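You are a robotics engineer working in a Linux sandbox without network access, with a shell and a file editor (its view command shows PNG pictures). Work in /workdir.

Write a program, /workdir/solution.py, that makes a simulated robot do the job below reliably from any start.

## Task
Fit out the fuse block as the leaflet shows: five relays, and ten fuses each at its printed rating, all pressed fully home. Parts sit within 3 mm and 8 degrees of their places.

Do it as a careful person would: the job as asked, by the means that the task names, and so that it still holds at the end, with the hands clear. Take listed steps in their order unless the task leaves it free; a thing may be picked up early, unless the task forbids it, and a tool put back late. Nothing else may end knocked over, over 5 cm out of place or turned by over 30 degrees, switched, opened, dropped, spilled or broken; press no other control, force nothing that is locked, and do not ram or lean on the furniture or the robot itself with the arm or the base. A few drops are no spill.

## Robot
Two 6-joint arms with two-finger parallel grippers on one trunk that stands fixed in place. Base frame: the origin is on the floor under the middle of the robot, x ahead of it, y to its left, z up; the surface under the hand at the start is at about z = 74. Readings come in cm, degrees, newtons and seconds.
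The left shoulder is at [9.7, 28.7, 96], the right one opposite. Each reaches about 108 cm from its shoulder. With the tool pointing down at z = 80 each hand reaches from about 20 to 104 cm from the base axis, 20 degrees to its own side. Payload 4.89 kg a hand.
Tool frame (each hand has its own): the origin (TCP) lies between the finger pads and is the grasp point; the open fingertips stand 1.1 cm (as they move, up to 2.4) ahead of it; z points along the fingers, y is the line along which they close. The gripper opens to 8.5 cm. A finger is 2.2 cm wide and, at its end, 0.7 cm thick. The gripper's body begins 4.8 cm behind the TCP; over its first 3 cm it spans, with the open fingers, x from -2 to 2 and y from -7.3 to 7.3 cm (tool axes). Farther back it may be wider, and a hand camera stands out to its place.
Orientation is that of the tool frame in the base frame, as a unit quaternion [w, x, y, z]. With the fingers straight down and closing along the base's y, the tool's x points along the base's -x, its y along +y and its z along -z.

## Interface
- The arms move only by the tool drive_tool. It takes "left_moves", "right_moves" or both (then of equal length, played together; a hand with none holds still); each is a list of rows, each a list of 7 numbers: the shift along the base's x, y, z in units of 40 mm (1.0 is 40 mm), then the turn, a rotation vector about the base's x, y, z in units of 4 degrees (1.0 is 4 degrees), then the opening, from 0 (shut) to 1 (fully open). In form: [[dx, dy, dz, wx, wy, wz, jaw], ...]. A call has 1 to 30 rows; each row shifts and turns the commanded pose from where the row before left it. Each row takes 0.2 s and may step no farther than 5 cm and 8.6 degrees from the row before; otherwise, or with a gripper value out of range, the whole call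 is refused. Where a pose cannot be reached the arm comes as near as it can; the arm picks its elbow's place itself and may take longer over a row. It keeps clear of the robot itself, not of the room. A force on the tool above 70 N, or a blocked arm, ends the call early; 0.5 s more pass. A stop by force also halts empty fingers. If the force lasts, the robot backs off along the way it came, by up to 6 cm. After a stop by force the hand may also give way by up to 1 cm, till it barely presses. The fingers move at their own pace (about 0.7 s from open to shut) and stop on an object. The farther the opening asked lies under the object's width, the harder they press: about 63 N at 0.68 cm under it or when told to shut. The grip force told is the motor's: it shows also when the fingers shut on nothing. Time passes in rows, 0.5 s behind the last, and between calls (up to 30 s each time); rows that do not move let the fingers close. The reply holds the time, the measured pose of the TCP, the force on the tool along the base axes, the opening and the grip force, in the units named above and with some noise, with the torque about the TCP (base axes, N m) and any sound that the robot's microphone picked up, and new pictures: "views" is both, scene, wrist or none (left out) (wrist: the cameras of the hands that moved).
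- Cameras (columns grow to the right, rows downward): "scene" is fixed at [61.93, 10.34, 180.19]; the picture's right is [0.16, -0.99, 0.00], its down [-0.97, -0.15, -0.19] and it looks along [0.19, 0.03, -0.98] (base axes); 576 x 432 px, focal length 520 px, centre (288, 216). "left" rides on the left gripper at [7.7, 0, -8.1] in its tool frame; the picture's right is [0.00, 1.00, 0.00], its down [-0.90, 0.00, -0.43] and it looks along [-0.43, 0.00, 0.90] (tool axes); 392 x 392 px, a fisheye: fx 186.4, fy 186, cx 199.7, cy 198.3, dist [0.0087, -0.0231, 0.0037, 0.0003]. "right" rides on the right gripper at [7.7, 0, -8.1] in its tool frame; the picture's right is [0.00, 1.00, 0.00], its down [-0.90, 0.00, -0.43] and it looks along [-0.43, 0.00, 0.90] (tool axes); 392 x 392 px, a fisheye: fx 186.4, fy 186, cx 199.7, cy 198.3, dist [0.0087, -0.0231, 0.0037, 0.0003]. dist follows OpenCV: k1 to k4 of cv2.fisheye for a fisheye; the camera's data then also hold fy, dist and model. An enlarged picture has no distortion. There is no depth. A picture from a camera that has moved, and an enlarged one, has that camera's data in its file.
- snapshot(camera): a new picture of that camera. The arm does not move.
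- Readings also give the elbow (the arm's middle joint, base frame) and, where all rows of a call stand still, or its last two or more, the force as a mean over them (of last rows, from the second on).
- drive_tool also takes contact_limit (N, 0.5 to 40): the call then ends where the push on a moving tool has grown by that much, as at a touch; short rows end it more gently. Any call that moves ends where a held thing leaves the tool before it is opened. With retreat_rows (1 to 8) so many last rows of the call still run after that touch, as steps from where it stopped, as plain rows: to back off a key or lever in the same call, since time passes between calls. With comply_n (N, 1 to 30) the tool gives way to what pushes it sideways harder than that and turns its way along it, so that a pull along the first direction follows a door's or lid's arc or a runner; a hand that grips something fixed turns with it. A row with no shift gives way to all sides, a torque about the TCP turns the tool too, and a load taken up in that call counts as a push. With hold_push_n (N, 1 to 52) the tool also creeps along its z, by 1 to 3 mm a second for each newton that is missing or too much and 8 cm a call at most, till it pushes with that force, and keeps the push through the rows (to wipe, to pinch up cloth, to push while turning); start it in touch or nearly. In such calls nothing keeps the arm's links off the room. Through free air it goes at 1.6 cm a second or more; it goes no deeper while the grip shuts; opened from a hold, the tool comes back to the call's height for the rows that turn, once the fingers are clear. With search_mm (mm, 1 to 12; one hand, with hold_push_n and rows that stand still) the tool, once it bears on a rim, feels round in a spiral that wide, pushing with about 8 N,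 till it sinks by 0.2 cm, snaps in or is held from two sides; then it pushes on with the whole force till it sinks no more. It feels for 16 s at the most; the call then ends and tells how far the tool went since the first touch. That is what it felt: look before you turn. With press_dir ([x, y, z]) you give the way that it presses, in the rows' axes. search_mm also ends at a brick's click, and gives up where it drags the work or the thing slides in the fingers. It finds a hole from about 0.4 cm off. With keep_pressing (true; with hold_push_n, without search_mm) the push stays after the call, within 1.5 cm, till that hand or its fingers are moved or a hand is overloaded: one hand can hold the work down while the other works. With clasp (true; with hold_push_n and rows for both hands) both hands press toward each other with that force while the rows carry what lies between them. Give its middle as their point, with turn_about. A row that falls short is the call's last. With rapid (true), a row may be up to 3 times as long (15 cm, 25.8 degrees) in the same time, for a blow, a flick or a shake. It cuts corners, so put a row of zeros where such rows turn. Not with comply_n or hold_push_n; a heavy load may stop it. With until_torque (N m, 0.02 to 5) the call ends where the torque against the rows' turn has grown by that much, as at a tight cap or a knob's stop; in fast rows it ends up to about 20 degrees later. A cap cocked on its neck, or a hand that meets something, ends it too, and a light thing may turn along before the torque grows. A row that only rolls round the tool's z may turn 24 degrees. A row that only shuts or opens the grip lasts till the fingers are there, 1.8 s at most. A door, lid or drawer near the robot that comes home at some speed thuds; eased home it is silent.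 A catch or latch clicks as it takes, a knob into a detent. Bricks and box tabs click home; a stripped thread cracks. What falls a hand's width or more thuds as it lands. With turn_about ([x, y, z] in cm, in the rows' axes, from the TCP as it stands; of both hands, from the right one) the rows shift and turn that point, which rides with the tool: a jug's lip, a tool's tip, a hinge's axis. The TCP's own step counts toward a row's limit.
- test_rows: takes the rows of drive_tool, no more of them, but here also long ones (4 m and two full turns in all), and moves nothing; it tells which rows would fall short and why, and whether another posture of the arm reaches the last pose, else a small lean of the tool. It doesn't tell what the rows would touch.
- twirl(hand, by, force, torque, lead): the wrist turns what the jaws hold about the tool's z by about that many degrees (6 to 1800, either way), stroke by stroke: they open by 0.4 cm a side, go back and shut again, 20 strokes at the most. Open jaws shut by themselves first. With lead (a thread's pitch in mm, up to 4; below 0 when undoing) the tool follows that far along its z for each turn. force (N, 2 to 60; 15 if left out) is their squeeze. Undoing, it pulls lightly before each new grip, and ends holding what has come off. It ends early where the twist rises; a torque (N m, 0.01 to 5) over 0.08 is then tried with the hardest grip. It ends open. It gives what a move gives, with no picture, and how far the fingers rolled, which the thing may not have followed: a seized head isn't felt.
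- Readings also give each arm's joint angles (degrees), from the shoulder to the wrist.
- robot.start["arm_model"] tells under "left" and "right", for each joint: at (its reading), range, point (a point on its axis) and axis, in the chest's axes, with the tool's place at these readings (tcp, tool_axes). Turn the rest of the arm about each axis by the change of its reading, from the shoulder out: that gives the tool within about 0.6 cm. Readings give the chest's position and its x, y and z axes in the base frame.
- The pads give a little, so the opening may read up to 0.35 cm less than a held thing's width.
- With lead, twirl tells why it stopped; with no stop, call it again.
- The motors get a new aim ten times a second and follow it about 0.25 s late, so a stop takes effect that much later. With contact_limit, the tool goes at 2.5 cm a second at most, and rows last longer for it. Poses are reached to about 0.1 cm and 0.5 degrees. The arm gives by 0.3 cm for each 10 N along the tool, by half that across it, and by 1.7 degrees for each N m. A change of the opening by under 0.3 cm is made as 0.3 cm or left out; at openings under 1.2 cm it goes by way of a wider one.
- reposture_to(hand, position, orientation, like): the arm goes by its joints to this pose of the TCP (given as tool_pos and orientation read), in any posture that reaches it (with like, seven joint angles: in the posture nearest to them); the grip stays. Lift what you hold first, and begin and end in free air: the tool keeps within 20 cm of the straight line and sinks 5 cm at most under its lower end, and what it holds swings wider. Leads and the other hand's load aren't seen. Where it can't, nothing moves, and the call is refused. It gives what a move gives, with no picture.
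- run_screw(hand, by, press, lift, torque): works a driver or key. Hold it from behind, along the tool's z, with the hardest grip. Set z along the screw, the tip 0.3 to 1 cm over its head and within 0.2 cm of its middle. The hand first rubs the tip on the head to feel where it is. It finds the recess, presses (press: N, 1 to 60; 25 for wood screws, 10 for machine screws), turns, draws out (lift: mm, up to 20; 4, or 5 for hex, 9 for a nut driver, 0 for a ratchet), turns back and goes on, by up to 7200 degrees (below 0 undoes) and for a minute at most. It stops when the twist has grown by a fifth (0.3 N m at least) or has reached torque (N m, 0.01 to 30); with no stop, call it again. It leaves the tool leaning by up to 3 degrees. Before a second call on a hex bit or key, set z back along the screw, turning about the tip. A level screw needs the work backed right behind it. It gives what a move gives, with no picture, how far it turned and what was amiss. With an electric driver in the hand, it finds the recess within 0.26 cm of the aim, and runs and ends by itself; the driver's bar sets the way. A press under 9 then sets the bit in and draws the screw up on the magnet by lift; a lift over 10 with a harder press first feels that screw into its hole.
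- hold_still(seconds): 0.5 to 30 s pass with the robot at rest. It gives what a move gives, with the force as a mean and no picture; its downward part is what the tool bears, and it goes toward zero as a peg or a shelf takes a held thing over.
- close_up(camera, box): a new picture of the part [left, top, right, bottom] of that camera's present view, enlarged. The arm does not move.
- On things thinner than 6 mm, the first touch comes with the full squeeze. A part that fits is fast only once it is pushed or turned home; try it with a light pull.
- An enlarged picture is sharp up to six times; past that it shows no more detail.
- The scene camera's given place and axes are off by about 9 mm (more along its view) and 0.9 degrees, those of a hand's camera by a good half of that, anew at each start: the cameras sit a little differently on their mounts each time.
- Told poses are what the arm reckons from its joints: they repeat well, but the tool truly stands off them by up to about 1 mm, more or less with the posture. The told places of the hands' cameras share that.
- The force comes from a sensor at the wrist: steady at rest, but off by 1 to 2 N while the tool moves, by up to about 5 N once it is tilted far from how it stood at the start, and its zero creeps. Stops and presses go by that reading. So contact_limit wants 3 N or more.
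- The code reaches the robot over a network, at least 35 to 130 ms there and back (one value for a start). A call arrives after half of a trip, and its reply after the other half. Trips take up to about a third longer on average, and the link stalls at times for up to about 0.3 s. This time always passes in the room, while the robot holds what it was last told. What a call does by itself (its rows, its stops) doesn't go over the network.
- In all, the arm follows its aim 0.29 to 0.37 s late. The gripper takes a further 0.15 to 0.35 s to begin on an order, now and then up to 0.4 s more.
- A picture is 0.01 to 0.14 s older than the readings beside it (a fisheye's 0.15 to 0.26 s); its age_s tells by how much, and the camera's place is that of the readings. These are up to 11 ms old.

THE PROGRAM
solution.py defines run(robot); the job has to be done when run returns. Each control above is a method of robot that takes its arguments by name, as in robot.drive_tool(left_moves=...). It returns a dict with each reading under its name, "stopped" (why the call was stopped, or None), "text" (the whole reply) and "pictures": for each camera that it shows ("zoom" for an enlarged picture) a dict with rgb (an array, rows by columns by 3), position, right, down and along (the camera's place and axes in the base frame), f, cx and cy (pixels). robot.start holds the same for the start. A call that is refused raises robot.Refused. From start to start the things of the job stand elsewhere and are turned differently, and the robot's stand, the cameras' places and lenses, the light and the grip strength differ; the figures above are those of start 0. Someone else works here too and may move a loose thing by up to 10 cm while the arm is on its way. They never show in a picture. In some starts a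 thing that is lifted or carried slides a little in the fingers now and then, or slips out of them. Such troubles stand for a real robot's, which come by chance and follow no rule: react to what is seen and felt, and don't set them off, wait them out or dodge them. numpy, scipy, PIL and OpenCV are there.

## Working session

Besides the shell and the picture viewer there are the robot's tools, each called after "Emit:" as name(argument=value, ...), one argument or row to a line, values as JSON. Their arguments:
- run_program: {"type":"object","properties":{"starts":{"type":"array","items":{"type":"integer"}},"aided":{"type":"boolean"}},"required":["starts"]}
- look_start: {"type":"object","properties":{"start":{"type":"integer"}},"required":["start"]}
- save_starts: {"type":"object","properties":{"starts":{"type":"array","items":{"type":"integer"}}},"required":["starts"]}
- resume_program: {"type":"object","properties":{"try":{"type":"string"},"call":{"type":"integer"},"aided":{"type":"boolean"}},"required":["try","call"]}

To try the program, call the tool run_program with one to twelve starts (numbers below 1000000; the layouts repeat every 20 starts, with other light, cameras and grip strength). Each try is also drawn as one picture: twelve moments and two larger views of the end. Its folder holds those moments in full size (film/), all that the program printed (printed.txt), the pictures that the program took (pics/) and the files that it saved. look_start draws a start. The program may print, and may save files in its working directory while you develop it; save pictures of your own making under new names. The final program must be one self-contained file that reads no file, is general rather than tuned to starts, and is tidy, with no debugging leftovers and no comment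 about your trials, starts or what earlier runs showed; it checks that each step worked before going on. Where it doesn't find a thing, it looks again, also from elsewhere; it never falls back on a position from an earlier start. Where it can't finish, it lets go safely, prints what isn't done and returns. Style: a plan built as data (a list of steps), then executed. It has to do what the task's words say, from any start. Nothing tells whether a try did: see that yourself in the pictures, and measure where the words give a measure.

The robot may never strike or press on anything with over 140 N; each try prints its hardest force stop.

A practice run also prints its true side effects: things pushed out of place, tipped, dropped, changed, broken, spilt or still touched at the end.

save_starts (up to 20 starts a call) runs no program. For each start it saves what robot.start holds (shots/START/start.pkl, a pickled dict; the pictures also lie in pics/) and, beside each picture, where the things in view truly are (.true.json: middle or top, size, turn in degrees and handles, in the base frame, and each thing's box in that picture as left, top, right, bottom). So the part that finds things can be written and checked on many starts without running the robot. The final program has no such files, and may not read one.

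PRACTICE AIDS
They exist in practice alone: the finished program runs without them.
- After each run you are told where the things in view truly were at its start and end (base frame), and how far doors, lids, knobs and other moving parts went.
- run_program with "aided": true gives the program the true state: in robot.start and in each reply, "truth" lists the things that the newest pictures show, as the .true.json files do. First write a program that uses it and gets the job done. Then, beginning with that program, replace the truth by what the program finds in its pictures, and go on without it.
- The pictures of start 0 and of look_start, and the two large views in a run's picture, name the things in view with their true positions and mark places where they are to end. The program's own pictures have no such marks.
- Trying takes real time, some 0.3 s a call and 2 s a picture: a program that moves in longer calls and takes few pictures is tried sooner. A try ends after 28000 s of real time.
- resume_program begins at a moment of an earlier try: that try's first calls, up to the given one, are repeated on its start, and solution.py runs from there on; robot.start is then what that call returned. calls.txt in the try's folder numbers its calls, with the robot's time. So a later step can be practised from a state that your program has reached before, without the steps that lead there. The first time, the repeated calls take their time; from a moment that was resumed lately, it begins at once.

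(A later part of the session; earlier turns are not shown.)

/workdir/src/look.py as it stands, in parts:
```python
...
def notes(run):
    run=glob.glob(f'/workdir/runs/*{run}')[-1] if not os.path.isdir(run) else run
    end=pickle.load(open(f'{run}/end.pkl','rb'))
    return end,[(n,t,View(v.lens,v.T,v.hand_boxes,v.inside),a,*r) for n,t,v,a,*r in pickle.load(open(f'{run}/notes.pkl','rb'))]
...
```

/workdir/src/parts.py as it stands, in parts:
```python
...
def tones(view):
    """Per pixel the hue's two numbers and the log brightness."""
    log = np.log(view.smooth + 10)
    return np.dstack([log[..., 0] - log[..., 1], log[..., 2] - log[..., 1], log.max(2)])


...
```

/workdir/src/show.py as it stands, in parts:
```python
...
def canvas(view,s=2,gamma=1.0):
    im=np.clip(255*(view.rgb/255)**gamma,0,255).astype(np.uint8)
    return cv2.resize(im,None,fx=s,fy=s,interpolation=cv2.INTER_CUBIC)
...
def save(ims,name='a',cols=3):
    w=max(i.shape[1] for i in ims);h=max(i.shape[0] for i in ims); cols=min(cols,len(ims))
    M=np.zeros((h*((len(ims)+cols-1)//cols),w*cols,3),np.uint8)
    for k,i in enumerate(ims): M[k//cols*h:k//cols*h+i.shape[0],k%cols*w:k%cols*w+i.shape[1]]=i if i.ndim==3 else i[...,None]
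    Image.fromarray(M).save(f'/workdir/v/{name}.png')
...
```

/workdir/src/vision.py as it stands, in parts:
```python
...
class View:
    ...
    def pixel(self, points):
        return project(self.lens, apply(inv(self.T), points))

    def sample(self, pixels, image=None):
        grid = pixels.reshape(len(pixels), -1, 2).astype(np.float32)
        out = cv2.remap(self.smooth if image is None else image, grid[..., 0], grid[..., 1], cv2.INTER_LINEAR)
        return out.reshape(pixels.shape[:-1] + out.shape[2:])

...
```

```bash
cd /workdir/src; cat stock.py planner.py
```

```text
from bench import *  # build: drop

# ---------------------------------------------------------------- the loose parts

# Each rack's hand, its places, the kinds that it takes, and the turns that they may have there.
RACKS = {"holder": ("left", HOLDER_SLOTS, [kind for kind in KINDS if KINDS[kind][0] is FUSE], (0,)),
         "tray": ("right", TRAY_POCKETS, [kind for kind in KINDS if KINDS[kind][0] is not FUSE], range(0, 90, 10))}

# Places to look down on, in the block's frame: first those where parts usually lie, then the rest of the bench.
LOOKOUTS = [(x, side * y) for side in (1, -1) for x, y in ((10, 34), (4, 16), (-13, 26))]
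FAR_LOOKOUTS = [(-22, 0), (9, 0)] + [(x, side * y) for side in (1, -1) for x, y in ((-3, 17), (-20, 44), (0, 54), (21, 34))]

# The ways in which each shape can rest, and the turns to try.
ATTITUDES = {FUSE: [(LYING, range(0, 360, 10))],
             CUBE: [(LYING, range(0, 360, 10)), (np.eye(3), range(0, 90, 10)), (DOWN, range(0, 90, 10))],
             CAN: [(LYING, range(0, 360, 10)), (np.eye(3), (0,)), (DOWN, (0,))]}

# How far a part's pose may be off, along (cm) and about (degrees) x, y and z.
LOOSE, SQUARE, RACKED = (0.3, 0.3, 0.15, 4, 4, 6), (0.3, 0.3, 0.06, 1.5, 1.5, 6), (0.15, 0.15, 0.05, 2, 2, 4)


class Stock(Bench):
    """Finds the parts and keeps track of them."""

    def loose(self, kind=None):
        return [part for part in self.parts if part.rest != "block" and kind in (None, part.kind)]

    def boxes_near(self, point, skip=None):
        return [box for part in self.parts if part is not skip and np.linalg.norm(part.middle - point) < 9 for box in part.boxes()]

    def rack_places(self, rack):
        return [self.fixture(rack) @ pose(p=(x, y, 0)) for x, y in RACKS[rack][1]]

    def taken(self, place, skip=None):
        return any(part is not skip and np.linalg.norm(part.T[:3, 3] - place[:3, 3]) < 1.2 for part in self.parts)

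    def squared(self, shape, T):
        """Where a part rests, and its pose without the tilt and height that only a picture's errors give it."""
        middle, k = apply(T, shape.middle), np.abs(T[2, :3]).argmax()
        R = swung(T, middle, T[:3, k] * np.sign(T[2, k]), EZ)[:3, :3]
        for rack in RACKS:
            for place in self.rack_places(rack):
                if T[2, 2] > 0.99 and np.linalg.norm(T[:3, 3] - place[:3, 3]) < 0.6:
                    return rack, pose(R, (*(middle - R @ shape.middle)[:2], place[2, 3]))
        ideal = shape.resting(R, np.r_[middle[:2], self.top])
        off, angle = gap(ideal @ pose(p=shape.middle), T @ pose(p=shape.middle))
        room, _ = Clutter(self.top, self.fixture_boxes()).room(ideal[None], shape.boxes(np.eye(4)))
        return ("bench", ideal) if off < 0.35 and angle < 7 and room[0] > 0 else ("askew", T)

    def identify(self, hand, view, guesses, radius, spread):
        """The part that fits best, from each kind's guessed poses, if any fits well."""
        fixtures, results = self.fixture_boxes(), []
        for kind, poses in guesses:
            others = self.boxes_near(poses[0][:3, 3])
            results.append((*match(view, hand.wood, kind, poses, radius, spread, fixtures, others), kind))
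        merit, T, kind = max(results, key=lambda result: result[0])
        self.note("identify", view, kind, merit, T)  # build: drop
        if merit < GOOD_MERIT:
            return None
        rest, T = self.squared(KINDS[kind][0], T)
        self.parts.append(Part(kind, T, rest))
        return self.parts[-1]

    def read_rack(self, rack):
        """Notes anew what stands in a rack."""
        side, _, kinds, yaws = RACKS[rack]
        hand, frame = self.hands[side], self.fixture(rack)
        self.look_from(hand, frame[:3, 3], 28)
        if hand.wood is None:
            self.learn_wood(hand, hand.overview())
        view = hand.close_up(frame[:3, 3], 9.5)
        self.parts = [part for part in self.parts if part.rest != rack]
        for place in sorted(self.rack_places(rack), key=lambda place: np.linalg.norm(place[:3, 3] - view.eye)):
            self.identify(hand, view, [(kind, turned(place, yaws)) for kind in kinds], 0.35, RACKED)

    def spots(self, hand, view):
        """Where an overview shows something on the bench that isn't accounted for. Forgets the parts that it shows gone."""
        step, plane = 0.2, self.block @ pose(p=(-3, 0, 0.6 - BLOCK_HEIGHT))
        flat = view.square_on(plane, (32, 62), step)
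        points = flat.on_plane(np.dstack(np.meshgrid(*map(np.arange, flat.inside.shape[::-1]))), plane[:3, 3])
        shown = flat.free(self.leaflet_boxes(), 2) & (np.linalg.norm((points - view.eye)[..., :2], axis=2) < 0.8 * (view.eye[2] - self.top))
        bare, maps = shown & flat.free(self.fixture_boxes(), 2), looks(flat, hand.wood)
        fixed = cv2.erode(flat.cover([box.corners() for box in self.fixture_boxes()[1:]]).astype(np.uint8), np.ones((5, 5), np.uint8)) > 0
        strange = shown & (fixed | (maps["wood"] < 0)) & (bare | (maps["neutral"] < -0.8))
        for part in self.loose():
            solid = bare & flat.cover([apply(part.T, corners) for corners in part.shape.body])
            if part.rest in ("bench", "askew") and solid.sum() * step ** 2 > 2.5 and strange[solid].mean() < 0.3:
                self.parts.remove(part)
        strange &= flat.free([box for part in self.parts for box in part.boxes()], 2)
        strange = cv2.morphologyEx(strange.astype(np.uint8), cv2.MORPH_OPEN, np.ones((4, 4), np.uint8))
        _, _, stats, middles = cv2.connectedComponentsWithStats(strange)
        areas = stats[1:, cv2.CC_STAT_AREA] * step ** 2
        return list(flat.on_plane(middles[1:][(areas > 1.0) & (areas < 70)], plane[:3, 3]))

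    def examine(self, hand, point):
        """Looks down on a place, and notes the part that lies there."""
        self.look_from(hand, point, 20)
        view = hand.close_up(point, 5.2)
        under = np.r_[point[:2], self.top]
        guesses = [(kind, [shape.resting(rot(EZ, yaw) @ R, under) for yaw in yaws])
                   for kind, (shape, _, _) in KINDS.items() if kind != "spare fuse" for R, yaws in ATTITUDES[shape]]
        return self.identify(hand, view, guesses, 1.8, LOOSE)

    def scan(self, point):
        """Looks over the bench round a place, and notes the parts that lie there."""
        hand = self.nearer_hand(point)
        self.look_from(hand, np.r_[point[:2], self.top], 36)
        view, tried = hand.overview(), []
        while len(tried) < 14:
            spots = [spot for spot in self.spots(hand, view) if self.nearer_hand(spot) is hand or np.linalg.norm(spot - point) < 16]
            spots = [spot for spot in spots if all(np.linalg.norm(spot - old) > 1.0 for old in tried)]
            if not tried: self.note("spots", view, spots)  # build: drop
            if not spots:
                return
            tried.append(min(spots, key=lambda spot: np.linalg.norm((spot - (hand.measured @ hand.mount)[:3, 3])[:2])))
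            self.examine(hand, tried[-1])

    def nearer_hand(self, point):
        return self.hands["left" if point[1] > self.block[1, 3] else "right"]
from stock import *  # build: drop

# ---------------------------------------------------------------- choosing grips and resting places

# The ways to pinch each shape: the axis to close along, the width, the height of the middle of the pads' patch, and a cost.
PINCHES = {FUSE: [(EY, 0.89, 2.03, 0), (EX, 2.92, 2.03, 1.5), (EX, 2.92, 1.2, 3), (EZ, 3.43, 0.44, 3)],
           CUBE: [(EX, 2.8, 1.5, 0), (EY, 2.8, 1.5, 0), (EZ, 3.7, 0.75, 3)],
           CAN: [(rot(EZ, yaw) @ EX, 2.92, 1.75, 0) for yaw in range(0, 180, 15)] + [(EZ, 4.3, 1.05, 3)]}
SINKS = {0.9: 0.0, 0.6: 0.6, 0.34: 1.5, 0.1: 3.0}
MARGINS = (1.3, 0.9, 0.55)
HOVER = 4.0

# The most that the tool may lean (degrees) at each kind of place, and the lean that costs one point.
LEANS = {"pick": (62, 30), "block": (36, 12), "holder": (50, 22), "tray": (50, 25), "bench": (62, 30)}

Transfer = collections.namedtuple("Transfer", "hand width opening tool grip target rest")


def pad_point(R, sink, width):
    """The middle of the pad's level cross-section at a height over its lowest corner, in the tool's frame."""
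    sine, cosine = abs(R[2, 0]) + 1e-9, abs(R[2, 2])
    across = min(PAD_HALF_WIDTH, sink / sine / 2)
    return np.array([np.copysign(PAD_HALF_WIDTH - across, -R[2, 0]), 0, fingertip(width) - (sink - across * sine) / cosine])


def grasps(T, axis, width, height):
    """Tool poses for one pinch of a part at T, the same in the frame of the part as the fingers set it, and their costs."""
    patch, closing = apply(T, height * EZ), T[:3, :3] @ axis
    if abs(closing[2]) < 0.2:
        T, closing = swung(T, patch, closing, unit(closing * (1, 1, 0))), unit(closing * (1, 1, 0))
    tools, costs = [], []
    for y, lean in itertools.product((closing, -closing), range(-60, 61, 5)):
        z = rot(y, lean) @ unit(y * y[2] - EZ)
        R = np.c_[np.cross(y, z), y, z]
        for sink, cost in SINKS.items():
            tools.append(pose(R, patch - R @ pad_point(R, sink, width)))
            costs.append(cost + 2 * max(0.0, -R[2, 0]))
    return np.array(tools), inv(T) @ np.array(tools), np.array(costs)


def posture_cost(arm, tools, rest):
    """How awkward each tool pose is for the arm (infinite if out of reach), and the joint angles."""
    most, usual = LEANS[rest]
    lean = np.degrees(np.arccos(np.clip(-tools[:, 2, 2], -1, 1)))
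    q, spare = arm.ik(tools)
    cost = (lean / usual) ** 2 + np.maximum(0, 35 - q[:, 2]) / 6 + np.maximum(0, 14 - spare) / 4
    return np.where((lean < most) & (spare > 5) & (q[:, 2] > 17), cost, np.inf), q


def crowding_cost(clutter, arm, tools, boxes):
    """How tight it is round the hand at each tool pose; infinite where it doesn't fit."""
    _, room, low = clutter.admits(arm, tools, boxes)
    cost, fits = np.full(len(tools), np.inf), (room > 0.05) & (low > 0.05)
    if fits.any():
        _, beside, _ = clutter.admits(arm, pose(p=0.4 * EZ) @ tools[fits], boxes)
        cost[fits] = np.where(beside > 0, 0.2 / (room[fits] + 0.1) + 1.2 / (np.abs(beside) + 0.1), np.inf)
    return cost


class Planner(Stock):
    """Works out how to bring a part to its seat: at once, or after standing it up, or after laying it down in the open."""

    def picks(self, hand, part, T):
        """The grasps that this hand can make, as arrays: width, opening, tool pose, grip, joint angles, cost."""
        clutter, found = self.clutter(hand, [part]), []
        for axis, width, height, price in PINCHES[part.shape]:
            rise = abs(T[2, :3] @ axis)
            if rise > (0.6 if part.rest == "askew" and T is part.T else 0.2):
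                continue
            tools, grips, costs = grasps(T, axis, width, height)
            awkward, q = posture_cost(hand.arm, tools, "pick")
            usable = np.isfinite(awkward)
            if usable.any():
                tight = np.array([crowding_cost(clutter, hand.arm, tools[usable], gripper_boxes(width + margin, width))
                                  + 1 / (margin / 2 + 0.1) for margin in MARGINS])
                costs = price + 4 * rise + costs[usable] + awkward[usable] + tight.min(0)
                columns = np.full(len(costs), width), width + np.array(MARGINS)[tight.argmin(0)], tools[usable], grips[usable], q[usable], costs
                found.append([column[np.isfinite(costs)] for column in columns])
        return [np.concatenate(column) for column in zip(*found)]

    def transfers(self, part, T, targets, like=None):
        """Ways to bring a part from T to the targets (pose, kind of place, cost), the best first and one per target."""
        found, places = [], np.array([target[0] for target in targets])
        for hand in self.hands.values() if like is None else [like.hand]:
            picks = self.picks(hand, part, T) if targets else []
            if not picks or not len(picks[0]):
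                continue
            widths, openings, tools, grips, q, costs = picks
            if like is not None:
                costs = costs + [min(2.0, gap(tool, like.tool)[1] / 10) for tool in tools]
            rests = np.array([target[1] for target in targets])
            i, j = np.nonzero(grips[:, :3, 2] @ places[:, 2, :3].T < -0.45)
            ends, total = places[j] @ grips[i], costs[i] + np.array([target[2] for target in targets])[j]
            for rest in set(rests[j]):
                these = rests[j] == rest
                awkward, q_end = posture_cost(hand.arm, ends[these], rest)
                total[these] += awkward + 0.004 * np.abs(q_end - q[i[these]]).max(1)
            order, clutter, fitting = np.argsort(total)[:np.isfinite(total).sum()], self.clutter(hand, [part]), 0
            for first in range(0, min(len(order), 6000), 600):
                batch = order[first:first + 600]
                for width in set(widths[i[batch]]):
                    these = batch[widths[i[batch]] == width]
                    total[these] += crowding_cost(clutter, hand.arm, ends[these], gripper_boxes(width + MARGINS[-1], width))
                for k in batch[np.isfinite(total[batch])]:
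                    transfer = Transfer(hand, widths[i[k]], openings[i[k]], tools[i[k]], grips[i[k]], *targets[j[k]][:2])
                    found.append((total[k] + (hand is not self.working), j[k], transfer))
                    fitting += 1
                if fitting > 100:
                    break
        best = {}
        for cost, j, transfer in sorted(found, key=lambda entry: entry[0]):
            best.setdefault(j, (cost, transfer))
        return list(best.values())

    def open_spots(self, part, T):
        """Places on the bench in front of the fixtures with nothing else near, and what it costs to carry a part there."""
        points = apply(self.block, [(x, y, -BLOCK_HEIGHT) for x in (-14, -19, -24, -29) for y in range(-35, 36, 7)])
        boxes = self.fixture_boxes() + [box for other in self.parts if other is not part for box in other.boxes()]
        clear = Clutter(self.top, boxes).distance(points).min(1)
        costs = np.linalg.norm(points - T[:3, 3], axis=1) / 15 + np.maximum(0, 9 - clear) / 2
        return [(points[k], costs[k]) for k in np.argsort(costs) if clear[k] > 5][:10]

    def targets(self, part, T, seat, moves):
        """Where a part may go when so many moves are left."""
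        shape = part.shape
        if moves == 1:
            return [(place, "block", 0) for place in turned(seat, (0, 180) if shape is FUSE else (0,))]
        if moves == 3:
            turns = [rot(EZ, yaw) @ LYING @ rot(EZ, roll) for yaw in range(0, 360, 15) for roll in range(0, 360, 180 if shape is FUSE else 90)]
            return [(shape.resting(R, point), "bench", cost) for point, cost in self.open_spots(part, T) for R in turns]
        rack = {FUSE: "holder", CAN: "tray"}.get(shape)
        yaws = range(0, 360, 180 if shape is FUSE else 15)
        free = [place for place in self.rack_places(rack) if not self.taken(place, part)] if rack else []
        targets = [(target, rack, 0) for place in free for target in turned(place, yaws)]
        if shape is not FUSE:
            targets += [(shape.resting(rot(EZ, yaw), point), "bench", cost + 8 * (shape is CAN))
                        for point, cost in self.open_spots(part, T) for yaw in yaws]
        return targets

    def way(self, part, T, seat, moves):
        """The cost and the first transfer of a way to the seat in just so many moves, or None."""
        for cost, transfer in self.transfers(part, T, self.targets(part, T, seat, moves))[:6]:
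            rest = self.way(part, transfer.target, seat, moves - 1) if moves > 1 else (0,)
            if rest is not None:
                return cost + rest[0], transfer
        return None

    def next_transfer(self, part, seat):
        """The number of moves to the seat, their cost and the first of them; None if there is no way."""
        fewest = 3 if part.rest == "askew" else 1 if part.upright else 2
        for moves in [*range(fewest, 4), *range(fewest - 1, 1, -1)]:
            way = self.way(part, part.T, seat, moves)
            if way is not None:
                return (moves, *way)
        return None
```

```bash
cd /workdir/src; cat moves.py job.py trial.py look.py world.py mock.py show.py data.py
```

```text
from planner import *  # build: drop

# ---------------------------------------------------------------- taking parts up and setting them down

FAIR_MERIT = 1.45
MOST_PUSH = 56.0

# Where to try next (cm, in the part's frame) when its pins meet a rim.
FEELERS = [(0, 0), (0, 0), (0, 0.17), (0, -0.17), (0.2, 0), (-0.2, 0), (0, 0.33), (0, -0.33)]


class Mover(Planner):
    """Carries out transfers, and checks each move by sight and touch."""

    def relook(self, hand, part):
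        """From close above a part: sets its pose right, with a relay's turn from its label."""
        view = hand.close_up(part.middle, 3.6)
        spread = {"askew": LOOSE, "bench": SQUARE}.get(part.rest, RACKED)
        merit, T = match(view, hand.wood, part.kind, [part.T], 0.4, spread, self.fixture_boxes(), self.boxes_near(part.middle, part))
        self.note("relook", view, part.kind, merit, T, part.T)  # build: drop
        if merit < FAIR_MERIT:
            raise Trouble(f"the {part.kind} is no longer where it was")
        part.rest, part.T = self.squared(part.shape, T)
        if part.upright and part.kind in LABELS:
            part.T, sure = read_label(view, part.kind, part.T)
            if not sure:
                raise Trouble(f"the {part.kind}'s label can't be read")

    def approach(self, part, seat, transfer):
        """Brings a hand over the part, till what it sees there agrees with the transfer; returns the transfer."""
        for _ in range(4):
            hand, before, over = transfer.hand, part.T, shifted(transfer.tool, HOVER * EZ)
            self.take_turn(hand)
            hand.opening = transfer.opening
            self.travel(hand, over)
            hand.settle(over)
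            self.relook(hand, part)
            off, angle = gap(before, part.T)
            again = self.transfers(part, part.T, [(transfer.target, transfer.rest, 0)], transfer) if off < 0.8 and angle < 12 else []
            way = again[0] if again else self.next_transfer(part, seat)
            if way is None:
                raise Trouble(f"there is no way to grip the {part.kind}")
            last, transfer = transfer, way[-1]
            off, angle = gap(last.tool, transfer.tool)
            if transfer.hand is hand and off < 1.5 and angle < 14:
                return transfer
        raise Trouble(f"the {part.kind} looks different each time")

    def take(self, part, transfer):
        hand, near = transfer.hand, shifted(transfer.tool, 0.6 * EZ)
        if abs(hand.width - transfer.opening) > 0.2:
            hand.grip(transfer.opening)
        hand.settle(shifted(transfer.tool, HOVER * EZ))
        if not hand.line(near, step=0.4, contact_limit=5):
            raise Trouble(f"the fingers met something over the {part.kind}")
        hand.line(transfer.tool, step=0.15, still=1, contact_limit=5)
        if gap(hand.measured, transfer.tool)[0] > 0.3:
            raise Trouble(f"the fingers met something beside the {part.kind}")
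        held = inv(hand.measured) @ transfer.tool @ inv(transfer.grip)
        hand.grip(0)
        self.note("grip", None, transfer.width, hand.width, hand.force)  # build: drop
        if not -0.4 < hand.width - transfer.width < 0.25:
            raise Trouble(f"the fingers didn't close on the {part.kind}")
        hand.part, hand.held = part, shifted(held, -apply(held, part.shape.middle)[1] * EY)
        self.parts.remove(part)
        self.note("gripped", hand.close_up(apply(hand.measured @ hand.held, part.shape.middle), 3.2), part.kind, hand.held)  # build: drop
        hand.rise(HOVER)
        self.check_grip(hand)

    def check_grip(self, hand):
        if hand.width < 0.4:
            raise Trouble(f"the {hand.part.kind} slipped out of the fingers")

    def locate_load(self, hand):
        """Looks whether the part has slid in the fingers, and if so, to where."""
        self.check_grip(hand)
        shape, T = hand.part.shape, hand.measured @ hand.held
        view, pads = hand.close_up(apply(T, shape.middle), 3.2), hand.measured @ pose(p=(0, 0, fingertip(hand.width) - 0.5))
        kept, agreement = fit_pose(view, shape, T, (0.04, 0.06, 0.04, 1, 0.7, 1), reach=0.1, frame=pads)
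        slid, better = fit_pose(view, shape, T, (0.3, 0.06, 0.3, 1, 6, 1), reach=0.3, frame=pads)
        self.note("load", view, hand.part.kind, agreement, hand.held, inv(hand.measured) @ kept, kept, better, inv(hand.measured) @ slid)  # build: drop
        hand.held = inv(hand.measured) @ (slid if better > max(0.45, agreement + 0.1) else kept)

    def locate_seat(self, hand, seat):
        """The seat's pose as the hand's camera sees it from here, which takes out the arm's own error."""
        eye = (hand.measured @ hand.mount)[:3, 3]
        view = hand.close_up(seat[:3, 3] + 1.5 * unit((eye - seat[:3, 3]) * (1, 1, 0)), 6.5)
        blinds = [box.moved(hand.measured) for box in hand.load] + [box for part in self.parts for box in part.boxes()]
        _, block = search(view.square_on(seat, 9, 0.04), self.block_shape, [self.block], 0.4, blinds=blinds)[0]
        block, agreement = fit_pose(view, self.block_shape, block, (0.1, 0.1, 0.15, 0.2, 0.2, 0.3), blinds, 0.1, seat)
        seen = block @ inv(self.block) @ seat
        self.note("seat", view, agreement, seen[:3, 3] - seat[:3, 3], block)  # build: drop
        return pose(seat[:3, :3], seen[:3, 3]) if agreement > 0.6 and gap(seen, seat)[0] < 0.4 else seat

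    def set_in(self, hand, target, rest):
        """Carries the part to a target and lowers it till it rests there or has its pins in the slots.

        Returns the tool's height at which the part is all the way down.
        """
        depth = 0.0 if rest == "bench" else -hand.part.shape.corners[:, 2].min()
        over = shifted(target, (depth + 1.0) * EZ)
        self.travel(hand, over @ inv(hand.held))
        for feeler in FEELERS:
            hand.settle(over @ inv(hand.held))
            self.locate_load(hand)
            tool = (self.locate_seat(hand, target) if rest == "block" else target) @ pose(p=(*feeler, 0)) @ inv(hand.held)
            hand.settle(shifted(tool, (depth + 0.4) * EZ))
            hand.line(shifted(tool, -0.3 * EZ), step=0.15, still=1, contact_limit=11 if rest == "block" else 3.5)
            self.check_grip(hand)
            height = hand.measured[2, 3] - tool[2, 3]
            self.note("lower", None, rest, feeler, height, hand.force, hand.heard)  # build: drop
            if height < max(0.45, depth - 0.15):
                return tool[2, 3]
            hand.rise(1.0)
        raise Trouble(f"the {hand.part.kind} doesn't go into its place")

    def press(self, hand, floor):
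        """Pushes straight down, harder step by step, till the part snaps in or the tool bears firmly at the floor (z)."""
        while "snap" not in hand.heard and hand.force[2] < MOST_PUSH and hand.aim[2, 3] > floor - 4:
            if hand.measured[2, 3] < floor + 0.12 and hand.force[2] > 30:
                break
            if not hand.line(shifted(hand.aim, -0.4 * EZ), step=0.2, slack=5):
                break
        self.note("press", None, hand.measured[2, 3] - floor, hand.force, hand.heard)  # build: drop
        home = "snap" in hand.heard or hand.measured[2, 3] < floor + 0.2
        hand.line(shifted(hand.aim, hand.measured[:3, 3] - hand.aim[:3, 3]), step=0.8, slack=5)
        return home

    def release(self, hand):
        """Opens as far as there is room, and lifts the hand clear."""
        clutter, hand.part = self.clutter(hand), None
        roomy = [margin for margin in MARGINS if clutter.room(hand.measured[None], gripper_boxes(hand.width + margin, hand.width))[0][0] > 0.15]
        hand.grip(hand.width + max(roomy, default=MARGINS[-1]))
        hand.rise(HOVER)

    def lay_down(self, hand):
        """Lowers what the hand holds onto the open bench, however it hangs, and lets go."""
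        hand.rise(2.0)
        T = hand.measured @ hand.held
        tools = np.array([hand.part.shape.resting(rot(EZ, yaw) @ T[:3, :3], point) @ inv(hand.held)
                          for point, _ in self.open_spots(hand.part, T) for yaw in range(0, 360, 20)])
        awkward, q = posture_cost(hand.arm, tools, "bench")
        tool = tools[np.argmin(awkward + 0.02 * np.abs(q - hand.joints).max(1))]
        self.travel(hand, shifted(tool, 2.0 * EZ))
        hand.line(shifted(tool, -1.0 * EZ), step=0.2, contact_limit=4)
        self.release(hand)

    def carry_out(self, part, seat, transfer):
        transfer = self.approach(part, seat, transfer)
        hand = transfer.hand
        self.note("transfer", None, part.kind, part.rest, transfer)  # build: drop
        self.take(part, transfer)
        floor = self.set_in(hand, transfer.target, transfer.rest)
        if transfer.rest == "block" and not self.press(hand, floor):
            raise Trouble(f"the {part.kind} doesn't go home")
        part.rest, part.T = transfer.rest, transfer.target
        self.release(hand)
        self.parts.append(part)
from moves import *  # build: drop

# ---------------------------------------------------------------- the job

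RELAY_ROW = ("black relay", "blue relay", "flasher", "grey relay", "black relay")
FUSE_ROW = tuple(f"{amperes} A fuse" for amperes in (30, 50, 20, 60, 40, 20, 30, 40, 60, 50))


class Job(Mover):
    def seat_pose(self, seat):
        return self.block @ pose(p=(*seat, 0))

    def survey(self):
        for rack in ("holder", "tray"):
            self.read_rack(rack)
            for x, y in LOOKOUTS:
                if (y > 0) == (rack == "holder"):
                    self.scan(apply(self.block, (x, y, 0)))
        self.hunt(self.block[:3, 3])
        self.note("survey", None)  # build: drop

    def missing(self):
        return collections.Counter(RELAY_ROW + FUSE_ROW) - collections.Counter(part.kind for part in self.parts)

    def hunt(self, point):
        """Looks round a place, then ever farther off, till all parts are accounted for."""
        lookouts = sorted(apply(self.block, [(x, y, 0) for x, y in LOOKOUTS + FAR_LOOKOUTS]), key=lambda other: np.linalg.norm(other - point))
        racks = sorted(RACKS, key=lambda rack: np.linalg.norm(self.fixture(rack)[:3, 3] - point))
        for look, where in [(self.scan, point), (self.read_rack, racks[0]), *((self.scan, other) for other in lookouts), (self.read_rack, racks[1])]:
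            if not self.missing():
                return
            with contextlib.suppress(Trouble):
                look(where)

    def recover(self, part):
        """After a move went wrong: frees the hand, and finds out where the part is now."""
        hand = self.working
        place = part.middle if hand.part is None else hand.measured[:3, 3]
        if hand.part is not None and hand.width > 0.4:
            self.lay_down(hand)
            place = hand.measured[:3, 3]
        else:
            hand.part = None
            if hand.opening < hand.width:
                self.release(hand)
            else:
                hand.rise(2.0)
        if part in self.parts:
            self.parts.remove(part)
        self.hunt(place)

    def choose(self, places):
        """The part to move next, its seat and the transfer; parts that stand ready come first."""
        def stage(part):
            return 2 if part.rest == "askew" else 0 if part.upright else 1

        for level, (kind, seat) in itertools.product(range(3), places):
            parts = [part for part in self.loose(kind) if stage(part) == level]
            ways = [(self.next_transfer(part, self.seat_pose(seat)), part) for part in parts]
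            ways = [(way, part) for way, part in ways if way is not None]
            if ways:
                way, part = min(ways, key=lambda entry: entry[0][:2])
                return part, self.seat_pose(seat), way[-1]
        return None

    def fill(self, places):
        for _ in range(8 * len(places)):
            empty = [(kind, seat) for kind, seat in places if not self.taken(self.seat_pose(seat))]
            if not empty:
                return
            choice = self.choose(empty)
            if choice is None:
                self.note("trouble", None, f"no way for {empty}, missing {self.missing()}")  # build: drop
                return
            try:
                self.carry_out(*choice)
            except Trouble as trouble:
                self.note("trouble", None, trouble)  # build: drop
                self.recover(choice[0])

    def withdraw(self):
        for hand in self.hands.values():
            self.park(hand)


def build_plan():
    relays, fuses = list(zip(RELAY_ROW, RELAY_SEATS)), list(zip(FUSE_ROW, FUSE_SEATS))
    return [("find_block",), ("find_leaflet", "right"), ("calibrate_both",), ("survey",),
            ("fill", relays), ("fill", fuses[:5]), ("fill", fuses[5:]), ("withdraw",)]
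"""development wrapper: logs notes, keeps pictures and state"""
import os, traceback
from job import *
from show import *
import job
lean=lambda T:round(np.degrees(np.arccos(min(1,-T[2,2]))))
r1=lambda v,n=1:np.round(np.asarray(v,float),n).tolist()
class Counted:
    def __init__(s,robot): s.robot=robot; s.start=robot.start; s.Refused=robot.Refused; s.n=0; s.last=robot.start; s.truth=None
    def __getattr__(s,name):
        f=getattr(s.robot,name)
        def g(**kw):
            r=f(**kw); s.n+=1
            if 'clock' in r: s.last=r
            if r.get('truth'): s.truth=r['truth']
            if r.get('stopped') and 'contact_limit' not in kw: s.log(f'   STOPPED {r["stopped"][:140]}')
            if r.get('heard') and 'snap' not in str(r['heard']): s.log(f'   HEARD {r["heard"]}')
            return r
        return g
    def log(s,t):
        with open('log.txt','a') as f: f.write(f'{s.n:4d} {t}\n')
class Dev(Job):
    def note(s,tag,view,*a):
        log=s.robot.log; n=s.robot.n; im=None
        if view is not None and tag!='calib':
            v=copy.copy(view); v.rgb=v.smooth=None; s.notes.append((n,tag,v,a,s.robot.truth,[(p.kind,p.T,p.rest) for p in s.parts],s.working.side if s.working else None,s.working.measured if s.working else None))
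        if tag=='identify' and a[1]>1.2: log(f'identify {a[0]} {a[1]:.2f} {r1(apply(inv(s.block),apply(a[2],KINDS[a[0]][0].middle)))}')
        if tag=='relook': log(f' relook {a[0]} {a[1]:.2f} d={r1(a[2][:3,3]-a[3][:3,3],2)} {gap(a[2],a[3])[1]:.1f}')
        if tag=='transfer': t=a[2]; log(f'TRANSFER {a[0]} {a[1]}>{t.rest} {t.hand.side} w{t.width} o{t.opening:.2f} lean {lean(t.tool)}>{lean(t.target@t.grip)} at {r1(apply(inv(s.block),t.target[:3,3]))}')
        if tag=='grip': log(f' grip {a[0]} {a[1]} F{r1(a[2])}')
        if tag=='load':
            m=KINDS[a[0]][0].middle; f=lambda H:f'd={r1(apply(H,m)-apply(a[2],m),2)} r={np.degrees(rotvec(H[:3,:3]@a[2][:3,:3].T))[1]:.1f}'; log(f' load {a[1]:.2f} {f(a[3])} | {a[5]:.2f} {f(a[6])}'+' SLID'*(a[5]>max(.45,a[1]+.1)))
        if tag=='seat': log(f' seat {a[0]:.2f} d={r1(a[1],2)}')
        if tag=='lower': log(f' lower {a[0]} {a[1]} h={a[2]:.2f} F{r1(a[3])} {a[4]}')
        if tag=='press': log(f'  press h={a[0]:.2f} F{r1(a[1])} {a[2]}')
        if tag=='leaflet': log(f'leaflet {a[1]:.2f}')
        if tag=='calib' and a[0]<.72: log(f'calib poor {a[0]:.2f}')
        if tag=='trouble': log(f'TROUBLE {a[0]}')
        if tag=='info': log(' '.join(map(str,a)))
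        if tag=='survey': log(f'SURVEY {len(s.parts)} missing {dict(s.missing())} '+str([(p.kind,p.rest) for p in s.parts if p.rest=='askew'])); s.dump('survey.pkl')
        if tag in('transfer',): s.dump(f'state_{n}.pkl')
    def dump(s,name):
        pickle.dump(dict(block=s.block,leaflet=s.leaflet,parts=[(p.kind,p.T,p.rest) for p in s.parts],edges=s.block_shape.edges,
            hands={k:(h.correction,h.wood,h.told_mount,h.aim,h.opening,h.footing) for k,h in s.hands.items()}),open(name,'wb'))
def trial(robot,steps=None):
    rb=Counted(robot); j=Dev(rb); j.notes=[]; t0=time.time()
    try:
        for name,*args in build_plan()[:steps]: getattr(j,name)(*args)
        print('finished')
    except Exception as e:
        rb.log(traceback.format_exc()[-900:]); print('FAILED',repr(e)[:200])
    finally:
        print(rb.n,'calls',round(time.time()-t0),'s real',sum(p.rest=='block' for p in j.parts),'seated',open('log.txt').read().count('TROUBLE'),'troubles'); j.dump('end.pkl'); pickle.dump(j.notes,open('notes.pkl','wb'))
"""look at notes of a trial: look.py run tags [from] [to]"""
import sys
from data import *
from job import *
def notes(run):
    run=glob.glob(f'/workdir/runs/*{run}')[-1] if not os.path.isdir(run) else run
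    end=pickle.load(open(f'{run}/end.pkl','rb'))
    return end,[(n,t,View(v.lens,v.T,v.hand_boxes,v.inside),a,*r) for n,t,v,a,*r in pickle.load(open(f'{run}/notes.pkl','rb'))]
def block_shape(end):
    s=copy.copy(BLOCK); s.edges=end['edges']; return s
def draw(end,n,t,v,a,truth,parts,*r,s=1):
    im=canvas(v,s,.8)
    if t in('relook','identify'): edges(im,v,KINDS[a[0]][0],a[2],s); txt=f'{a[0]} {a[1]:.2f}'
    elif t=='load': edges(im,v,KINDS[a[0]][0],a[4],s); txt=f'{a[1]:.2f}'
    elif t=='seat': edges(im,v,block_shape(end),a[2],s,blinds=[b for k,T,_ in parts for b in KINDS[k][0].boxes(T)]); txt=f'{a[0]:.2f}'
    elif t=='spots':
        txt=''
        if len(a[0]): dots(im,v,a[0],s,r=2)
    else: txt=''
    return label(im,f'{n} {t} {txt}')
if __name__=='__main__':
    end,ns=notes(sys.argv[1]); sel=sys.argv[2].split(',')
    lo,hi=(int(sys.argv[3]),int(sys.argv[4])) if len(sys.argv)>4 else (0,1e9)
    pick=[x for x in ns if (x[1] in sel or str(x[0]) in sel) and lo<=x[0]<=hi][:12]
    save([draw(end,*x,s=1 if len(pick)>4 else 2) for x in pick],cols=4 if len(pick)>4 else 2)
"""offline worlds from the truth files (development only)"""
from data import *
NAMES={'green fuse':'30 A fuse','red fuse':'50 A fuse','yellow fuse':'20 A fuse','blue fuse':'60 A fuse','orange fuse':'40 A fuse','purple fuse':'spare fuse','brown fuse':'spare fuse','round flasher relay':'flasher'}
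LEAF={0:(17.8,3,-9),1:(12.5,-9.3,-8.6),3:(16.8,-13.3,11),5:(20.5,3.2,4),6:(16.4,-3,6),8:(15.2,-8.3,-2.7),9:(20.1,8.1,2.7),12:(15.4,-14,17),13:(18.8,3.2,-2.2),14:(17,-10.4,5.7),16:(16.4,-2.2,11.4),19:(16.9,-5.2,1.6)}
def populate(b,k,rng=None):
    b.block=true_block(k); x,y,yaw=LEAF.get(k,(18,-3,0)); b.leaflet=pose(rot(EZ,yaw),(x,y,-BLOCK_HEIGHT)); b.parts=[]; seen=[]
    for t in truth(k):
        kind=NAMES.get(t['name'],t['name']); p=np.array(t['centre'])
        if kind not in KINDS or any(np.linalg.norm(p-s)<.5 for s in seen): continue
        seen.append(p); shape=KINDS[kind][0]
        if t['tilt']<20: T=pose(np.eye(3) if shape is FUSE else rot(EZ,90*np.random.randint(4)),np.r_[p[:2],75.75])
        else:
            az=t['yaw']+180 if shape is not CAN else t['yaw']
            if rng is not None: az=rng.uniform(0,360)
            R=rot(EZ,az+90)@LYING; T=pose(R,p-R@shape.middle)
        rest,T=b.squared(shape,T); b.parts.append(Part(kind,T,rest))
"""kinematic stand-in for the robot (development only)"""
from show import *
class Mock:
    class Refused(Exception): pass
    def __init__(s,k):
        s.start=pickle.load(open(f'/workdir/shots/{k}/start.pkl','rb')); s.r=dict(s.start); s.T={}; s.K={}; s.calls=0; s.rows=0; s.held={'left':0,'right':0}
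        for side in ('left','right'):
            w,x,y,z=s.r[side+'_orientation']; s.T[side]=pose(Rotation.from_quat([x,y,z,w]).as_matrix(),s.r[side+'_tool_pos']); s.K[side]=Kinematics(s.start,side)
    def drive_tool(s,**kw):
        s.calls+=1
        for side in ('left','right'):
            rows=kw.get(side+'_moves')
            if rows is None: continue
            assert 1<=len(rows)<=30; s.rows+=len(rows)
            for row in rows:
                row=np.array(row); assert np.linalg.norm(row[:3])*4<5 and np.linalg.norm(row[3:6])*4<8.6,row
                T=s.T[side]; s.T[side]=pose(cv2.Rodrigues(np.radians(4*row[3:6]))[0]@T[:3,:3],T[:3,3]+4*row[:3])
                q,room=s.K[side].ik(s.T[side]); assert room[0]>0,(q,room)
            x,y,z,w=Rotation.from_matrix(s.T[side][:3,:3]).as_quat(); j=np.zeros(7); j[s.K[side].used]=q[0]
            s.r={**s.r,side+'_orientation':[w,x,y,z],side+'_tool_pos':list(s.T[side][:3,3]),side+'_joint angles':list(j),side+'_width':max(s.held[side],row[6]*8.5),'stopped':None}
        return s.r
def truth(k):
    out={}
    for n in ('scene','left','right'):
        for t in json.load(open(f'/workdir/shots/{k}/pics/000_{n}.true.json'))['things']: out[(t['name'],*t['centre'])]=t
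    return list(out.values())
def true_block(k):
    return pose(p=np.array([t for t in truth(k) if t['name']=='purple fuse'][0]['centre'])+[2.45,-35.7,2.18])
"""development drawing helpers"""
from reach import *
from PIL import Image
import pickle,json,time,glob,os
np.set_printoptions(precision=3,suppress=True,linewidth=200)
def canvas(view,s=2,gamma=1.0):
    im=np.clip(255*(view.rgb/255)**gamma,0,255).astype(np.uint8)
    return cv2.resize(im,None,fx=s,fy=s,interpolation=cv2.INTER_CUBIC)
def dots(im,view,pts,s=2,col=(255,0,255),r=0):
    for u in view.pixel(np.asarray(pts).reshape(-1,3)):
        x,y=int(round((u[0]+.5)*s-.5)),int(round((u[1]+.5)*s-.5))
        if 0<=x<im.shape[1] and 0<=y<im.shape[0]:
            if r: cv2.circle(im,(x,y),r,col,-1)
            else: im[y,x]=col
def edges(im,view,shape,T,s=2,col=(255,0,255),blinds=(),r=0):
    dots(im,view,apply(T,shape.seen_edges(T,view.eye,view.hand_boxes+list(blinds))[:,:3]),s,col,r)
def boxes(im,view,bs,s=2,col=(0,255,255)):
    for b in bs:
        c=b.corners()
        for i in range(8):
            for j in (1,2,4):
                if not i&j: dots(im,view,np.linspace(c[i],c[i|j],int(20+np.linalg.norm(c[i]-c[i|j])*6)),s,col)
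def label(im,t,y=14):
    cv2.putText(im,t,(3,y),0,.45,(0,0,0),3); cv2.putText(im,t,(3,y),0,.45,(255,255,0),1); return im
def save(ims,name='a',cols=3):
    w=max(i.shape[1] for i in ims);h=max(i.shape[0] for i in ims); cols=min(cols,len(ims))
    M=np.zeros((h*((len(ims)+cols-1)//cols),w*cols,3),np.uint8)
    for k,i in enumerate(ims): M[k//cols*h:k//cols*h+i.shape[0],k%cols*w:k%cols*w+i.shape[1]]=i if i.ndim==3 else i[...,None]
    Image.fromarray(M).save(f'/workdir/v/{name}.png')
def pp(T): return str(np.r_[T[:3,3],np.degrees(rotvec(T[:3,:3]))].round(2))
from mock import *
from bench import *
RUNS=sorted(glob.glob('/workdir/runs/009_start*'))
def load(run):
    notes,block,leaf,out=pickle.load(open(f'{run}/notes.pkl','rb'))
    notes=[(t,None if v is None else View(v.lens,v.T,v.hand_boxes,v.inside),a) for t,v,a in notes]
    return notes,block,leaf,out,int(run.split('start')[1])
def pic(path):
    c=json.load(open(path+'.json')); c={k:(np.array(v) if isinstance(v,list) else v) for k,v in c.items()}; c['rgb']=np.array(Image.open(path+'.png').convert('RGB')); return c
```

```bash
cd /workdir/runs; ls; for k in 100 102 105; do echo == $k; grep -E "identify|SURVEY" 011_start$k/log.txt | head -50; done
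```

```text
002_start0
003_start0
004_start0
005_start0
006_start0
007_start0
007_start17
008_start17
009_start100
009_start101
009_start103
009_start105
009_start106
009_start108
009_start109
009_start112
009_start113
009_start114
009_start116
009_start119
010_start100
010_start101
011_start100
011_start101
011_start102
011_start103
011_start104
011_start105
== 100
  51 identify 50 A fuse 2.77 [-2.5, 30.5, -2.2]
  51 identify 60 A fuse 2.92 [2.5, 27.9, -2.2]
  51 identify 20 A fuse 2.74 [-2.5, 33.1, -2.2]
  51 identify 50 A fuse 2.51 [2.4, 33.1, -2.2]
  51 identify spare fuse 2.29 [-2.5, 35.7, -2.2]
  51 identify spare fuse 2.23 [2.4, 35.7, -2.2]
  51 identify spare fuse 2.18 [-2.5, 22.7, -2.2]
  57 identify 30 A fuse 3.38 [14.8, 32.7, -3.9]
  60 identify 20 A fuse 3.64 [10.3, 19.2, -4.0]
  63 identify 30 A fuse 3.61 [-9.1, 32.6, -3.9]
  66 identify 60 A fuse 3.64 [-14.2, 24.3, -4.0]
  76 identify black relay 2.83 [-2.6, -29.2, -1.9]
  76 identify grey relay 1.61 [2.7, -29.5, -1.9]
  76 identify flasher 1.62 [-2.9, -23.8, -1.6]
  76 identify flasher 1.58 [2.7, -23.8, -1.6]
  76 identify blue relay 3.07 [-2.6, -34.2, -1.9]
  76 identify flasher 1.58 [2.7, -34.5, -1.6]
  82 identify black relay 3.56 [9.5, -25.4, -3.0]
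  85 identify flasher 2.31 [9.8, -16.6, -2.9]
  91 identify grey relay 3.38 [-12.8, -6.3, -3.0]
 101 identify 50 A fuse 2.76 [-2.6, 30.5, -2.2]
 101 identify 60 A fuse 2.91 [2.5, 27.9, -2.2]
 101 identify 20 A fuse 2.83 [-2.5, 33.1, -2.2]
 101 identify 50 A fuse 2.49 [2.4, 33.1, -2.2]
 101 identify spare fuse 2.30 [-2.5, 35.7, -2.2]
 101 identify spare fuse 2.14 [-2.5, 22.7, -2.2]
 101 identify spare fuse 2.13 [2.4, 35.7, -2.2]
 142 identify flasher 1.97 [28.9, -60.5, -3.0]
 145 identify grey relay 1.68 [30.6, -57.1, -2.5]
 167 identify grey relay 1.52 [2.7, -29.5, -1.9]
 167 identify black relay 2.86 [-2.6, -29.2, -1.9]
 167 identify flasher 1.57 [2.7, -23.8, -1.6]
 167 identify flasher 1.63 [-2.8, -23.9, -1.6]
 167 identify flasher 1.54 [2.8, -34.5, -1.6]
 167 identify blue relay 3.01 [-2.5, -34.2, -1.9]
 167 SURVEY 16 missing {'black relay': 1, '40 A fuse': 2} []
== 102
  51 identify 60 A fuse 2.92 [2.5, 27.9, -2.2]
  51 identify 50 A fuse 2.68 [-2.5, 30.5, -2.2]
  51 identify 30 A fuse 2.70 [2.5, 30.5, -2.2]
  51 identify spare fuse 2.28 [2.5, 25.3, -2.2]
  51 identify spare fuse 2.16 [-2.5, 22.7, -2.2]
  51 identify spare fuse 2.27 [-2.5, 35.8, -2.2]
  57 identify 50 A fuse 3.54 [8.0, 38.2, -3.9]
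  60 identify 40 A fuse 3.34 [16.6, 36.4, -3.9]
  63 identify 20 A fuse 3.69 [17.0, 24.5, -4.0]
  66 identify 30 A fuse 3.53 [-10.2, 18.4, -3.9]
  69 identify 60 A fuse 3.42 [-11.2, 25.0, -3.9]
  72 identify 20 A fuse 3.65 [-10.4, 40.1, -4.0]
  82 identify black relay 2.86 [2.6, -29.2, -1.9]
  82 identify black relay 2.88 [-2.6, -29.2, -1.9]
  82 identify grey relay 1.62 [2.7, -34.5, -1.9]
  82 identify flasher 1.63 [-2.8, -34.5, -1.6]
  82 identify flasher 1.63 [2.7, -23.8, -1.6]
  82 identify flasher 1.67 [-2.8, -23.9, -1.6]
  88 identify flasher 2.35 [9.7, -20.5, -3.0]
  91 identify grey relay 2.32 [-0.8, -16.6, -2.8]
  94 identify blue relay 3.49 [-17.8, -29.7, -3.0]
 107 identify 60 A fuse 2.73 [2.5, 27.9, -2.2]
 107 identify 30 A fuse 2.68 [2.5, 30.5, -2.2]
 107 identify 50 A fuse 2.69 [-2.5, 30.5, -2.2]
 107 identify spare fuse 2.29 [2.5, 25.3, -2.2]
 107 identify spare fuse 2.15 [-2.4, 22.7, -2.2]
 107 identify spare fuse 2.26 [-2.5, 35.7, -2.2]
 169 identify 40 A fuse 3.36 [16.5, 36.4, -3.9]
 172 identify 40 A fuse 3.36 [16.5, 36.4, -3.9]
 179 identify black relay 2.95 [-2.5, -29.2, -1.9]
 179 identify black relay 2.97 [2.6, -29.2, -1.9]
 179 identify flasher 1.62 [-2.8, -34.5, -1.6]
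 179 identify grey relay 1.62 [2.7, -34.5, -1.9]
 179 identify flasher 1.74 [-2.8, -23.9, -1.6]
 179 identify flasher 1.62 [2.7, -23.9, -1.6]
 179 SURVEY 16 missing {'40 A fuse': 2} [('grey relay', 'askew')]
== 105
  51 identify 50 A fuse 2.74 [-2.5, 30.5, -2.2]
  51 identify 30 A fuse 2.83 [-2.5, 27.9, -2.2]
  51 identify 20 A fuse 2.77 [-2.5, 33.1, -2.2]
  51 identify spare fuse 2.29 [-2.5, 35.7, -2.2]
  51 identify spare fuse 2.16 [-2.5, 22.7, -2.2]
  57 identify 50 A fuse 3.62 [8.3, 33.3, -3.9]
  60 identify 40 A fuse 3.50 [13.4, 30.7, -4.0]
  63 identify 60 A fuse 3.35 [12.6, 24.5, -4.0]
  66 identify 30 A fuse 3.54 [19.9, 29.4, -4.2]
  69 identify black relay 2.04 [20.0, 16.7, -2.6]
  72 identify grey relay 2.12 [19.5, 10.9, -2.5]
  75 identify black relay 2.07 [20.0, 13.9, -2.5]
  78 identify flasher 1.88 [19.0, 18.9, -2.9]
  81 identify flasher 2.24 [18.9, 21.6, -2.9]
  84 identify 40 A fuse 3.41 [11.5, 13.0, -3.9]
  87 identify 20 A fuse 3.65 [3.8, 18.2, -4.1]
  90 identify 60 A fuse 3.50 [-6.3, 19.0, -4.0]
  96 identify grey relay 2.01 [19.9, 1.9, -2.5]
  99 identify grey relay 2.30 [20.2, 5.2, -2.5]
 102 identify grey relay 2.11 [19.8, 8.0, -2.5]
 109 identify grey relay 1.60 [2.7, -29.5, -1.9]
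 109 identify grey relay 1.57 [-2.8, -28.9, -1.9]
 109 identify flasher 1.64 [2.7, -34.5, -1.6]
 109 identify flasher 1.60 [2.7, -23.9, -1.6]
 109 identify flasher 1.67 [-2.9, -34.5, -1.6]
 109 identify flasher 1.63 [-2.9, -23.9, -1.6]
 115 identify black relay 3.57 [18.2, -29.5, -3.0]
 118 identify flasher 1.71 [21.7, -14.7, -2.2]
 121 identify flasher 2.38 [4.3, -18.4, -2.3]
 124 identify grey relay 1.83 [30.1, -56.3, -2.6]
 130 identify flasher 1.61 [20.9, -9.5, -2.2]
 133 identify black relay 3.54 [-11.3, -27.7, -3.0]
 136 identify grey relay 3.62 [-18.9, -13.6, -3.0]
 142 identify blue relay 3.56 [-21.3, -34.9, -3.0]
 142 SURVEY 26 missing {} [('20 A fuse', 'askew'), ('60 A fuse', 'askew')]
 810 identify 30 A fuse 3.55 [-18.7, 14.4, -3.9]
 813 identify grey relay 3.73 [-18.2, 4.9, -2.5]
1036 identify 20 A fuse 3.43 [-14.1, 27.7, -4.0]
```

```bash
cd /workdir/src; cat > ../t.py <<'EOF'
import sys; sys.path.insert(0,'/workdir/src')
from look import *
ims=[]
for k in (100,102,103,104):
    end,ns=notes(f'011_start{k}')
    x=[x for x in ns if x[1]=='identify'][0]
    im=canvas(x[2],1); ims.append(cv2.resize(im,(600,600)))
    v=x[2]; wood=end['hands']['left'][1]; print(k,'wood',wood, v.rgb.shape)
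    for t in x[4] or []:
        if 'fuse' in t['name'] and t.get('tilt',99)<20 and 'centre' in t:
            p=np.array(t['centre']); px=v.pixel(np.r_[p[:2],77.9][None]); 
            tn=v.sample(px,tones(v).astype(np.float32))[0]-wood
            print('  ',t['name'],np.round(p,1),tn.round(2))
save(ims,cols=2)
EOF
python ../t.py
```

```text
bash:  3641 Killed                     python ../t.py
```

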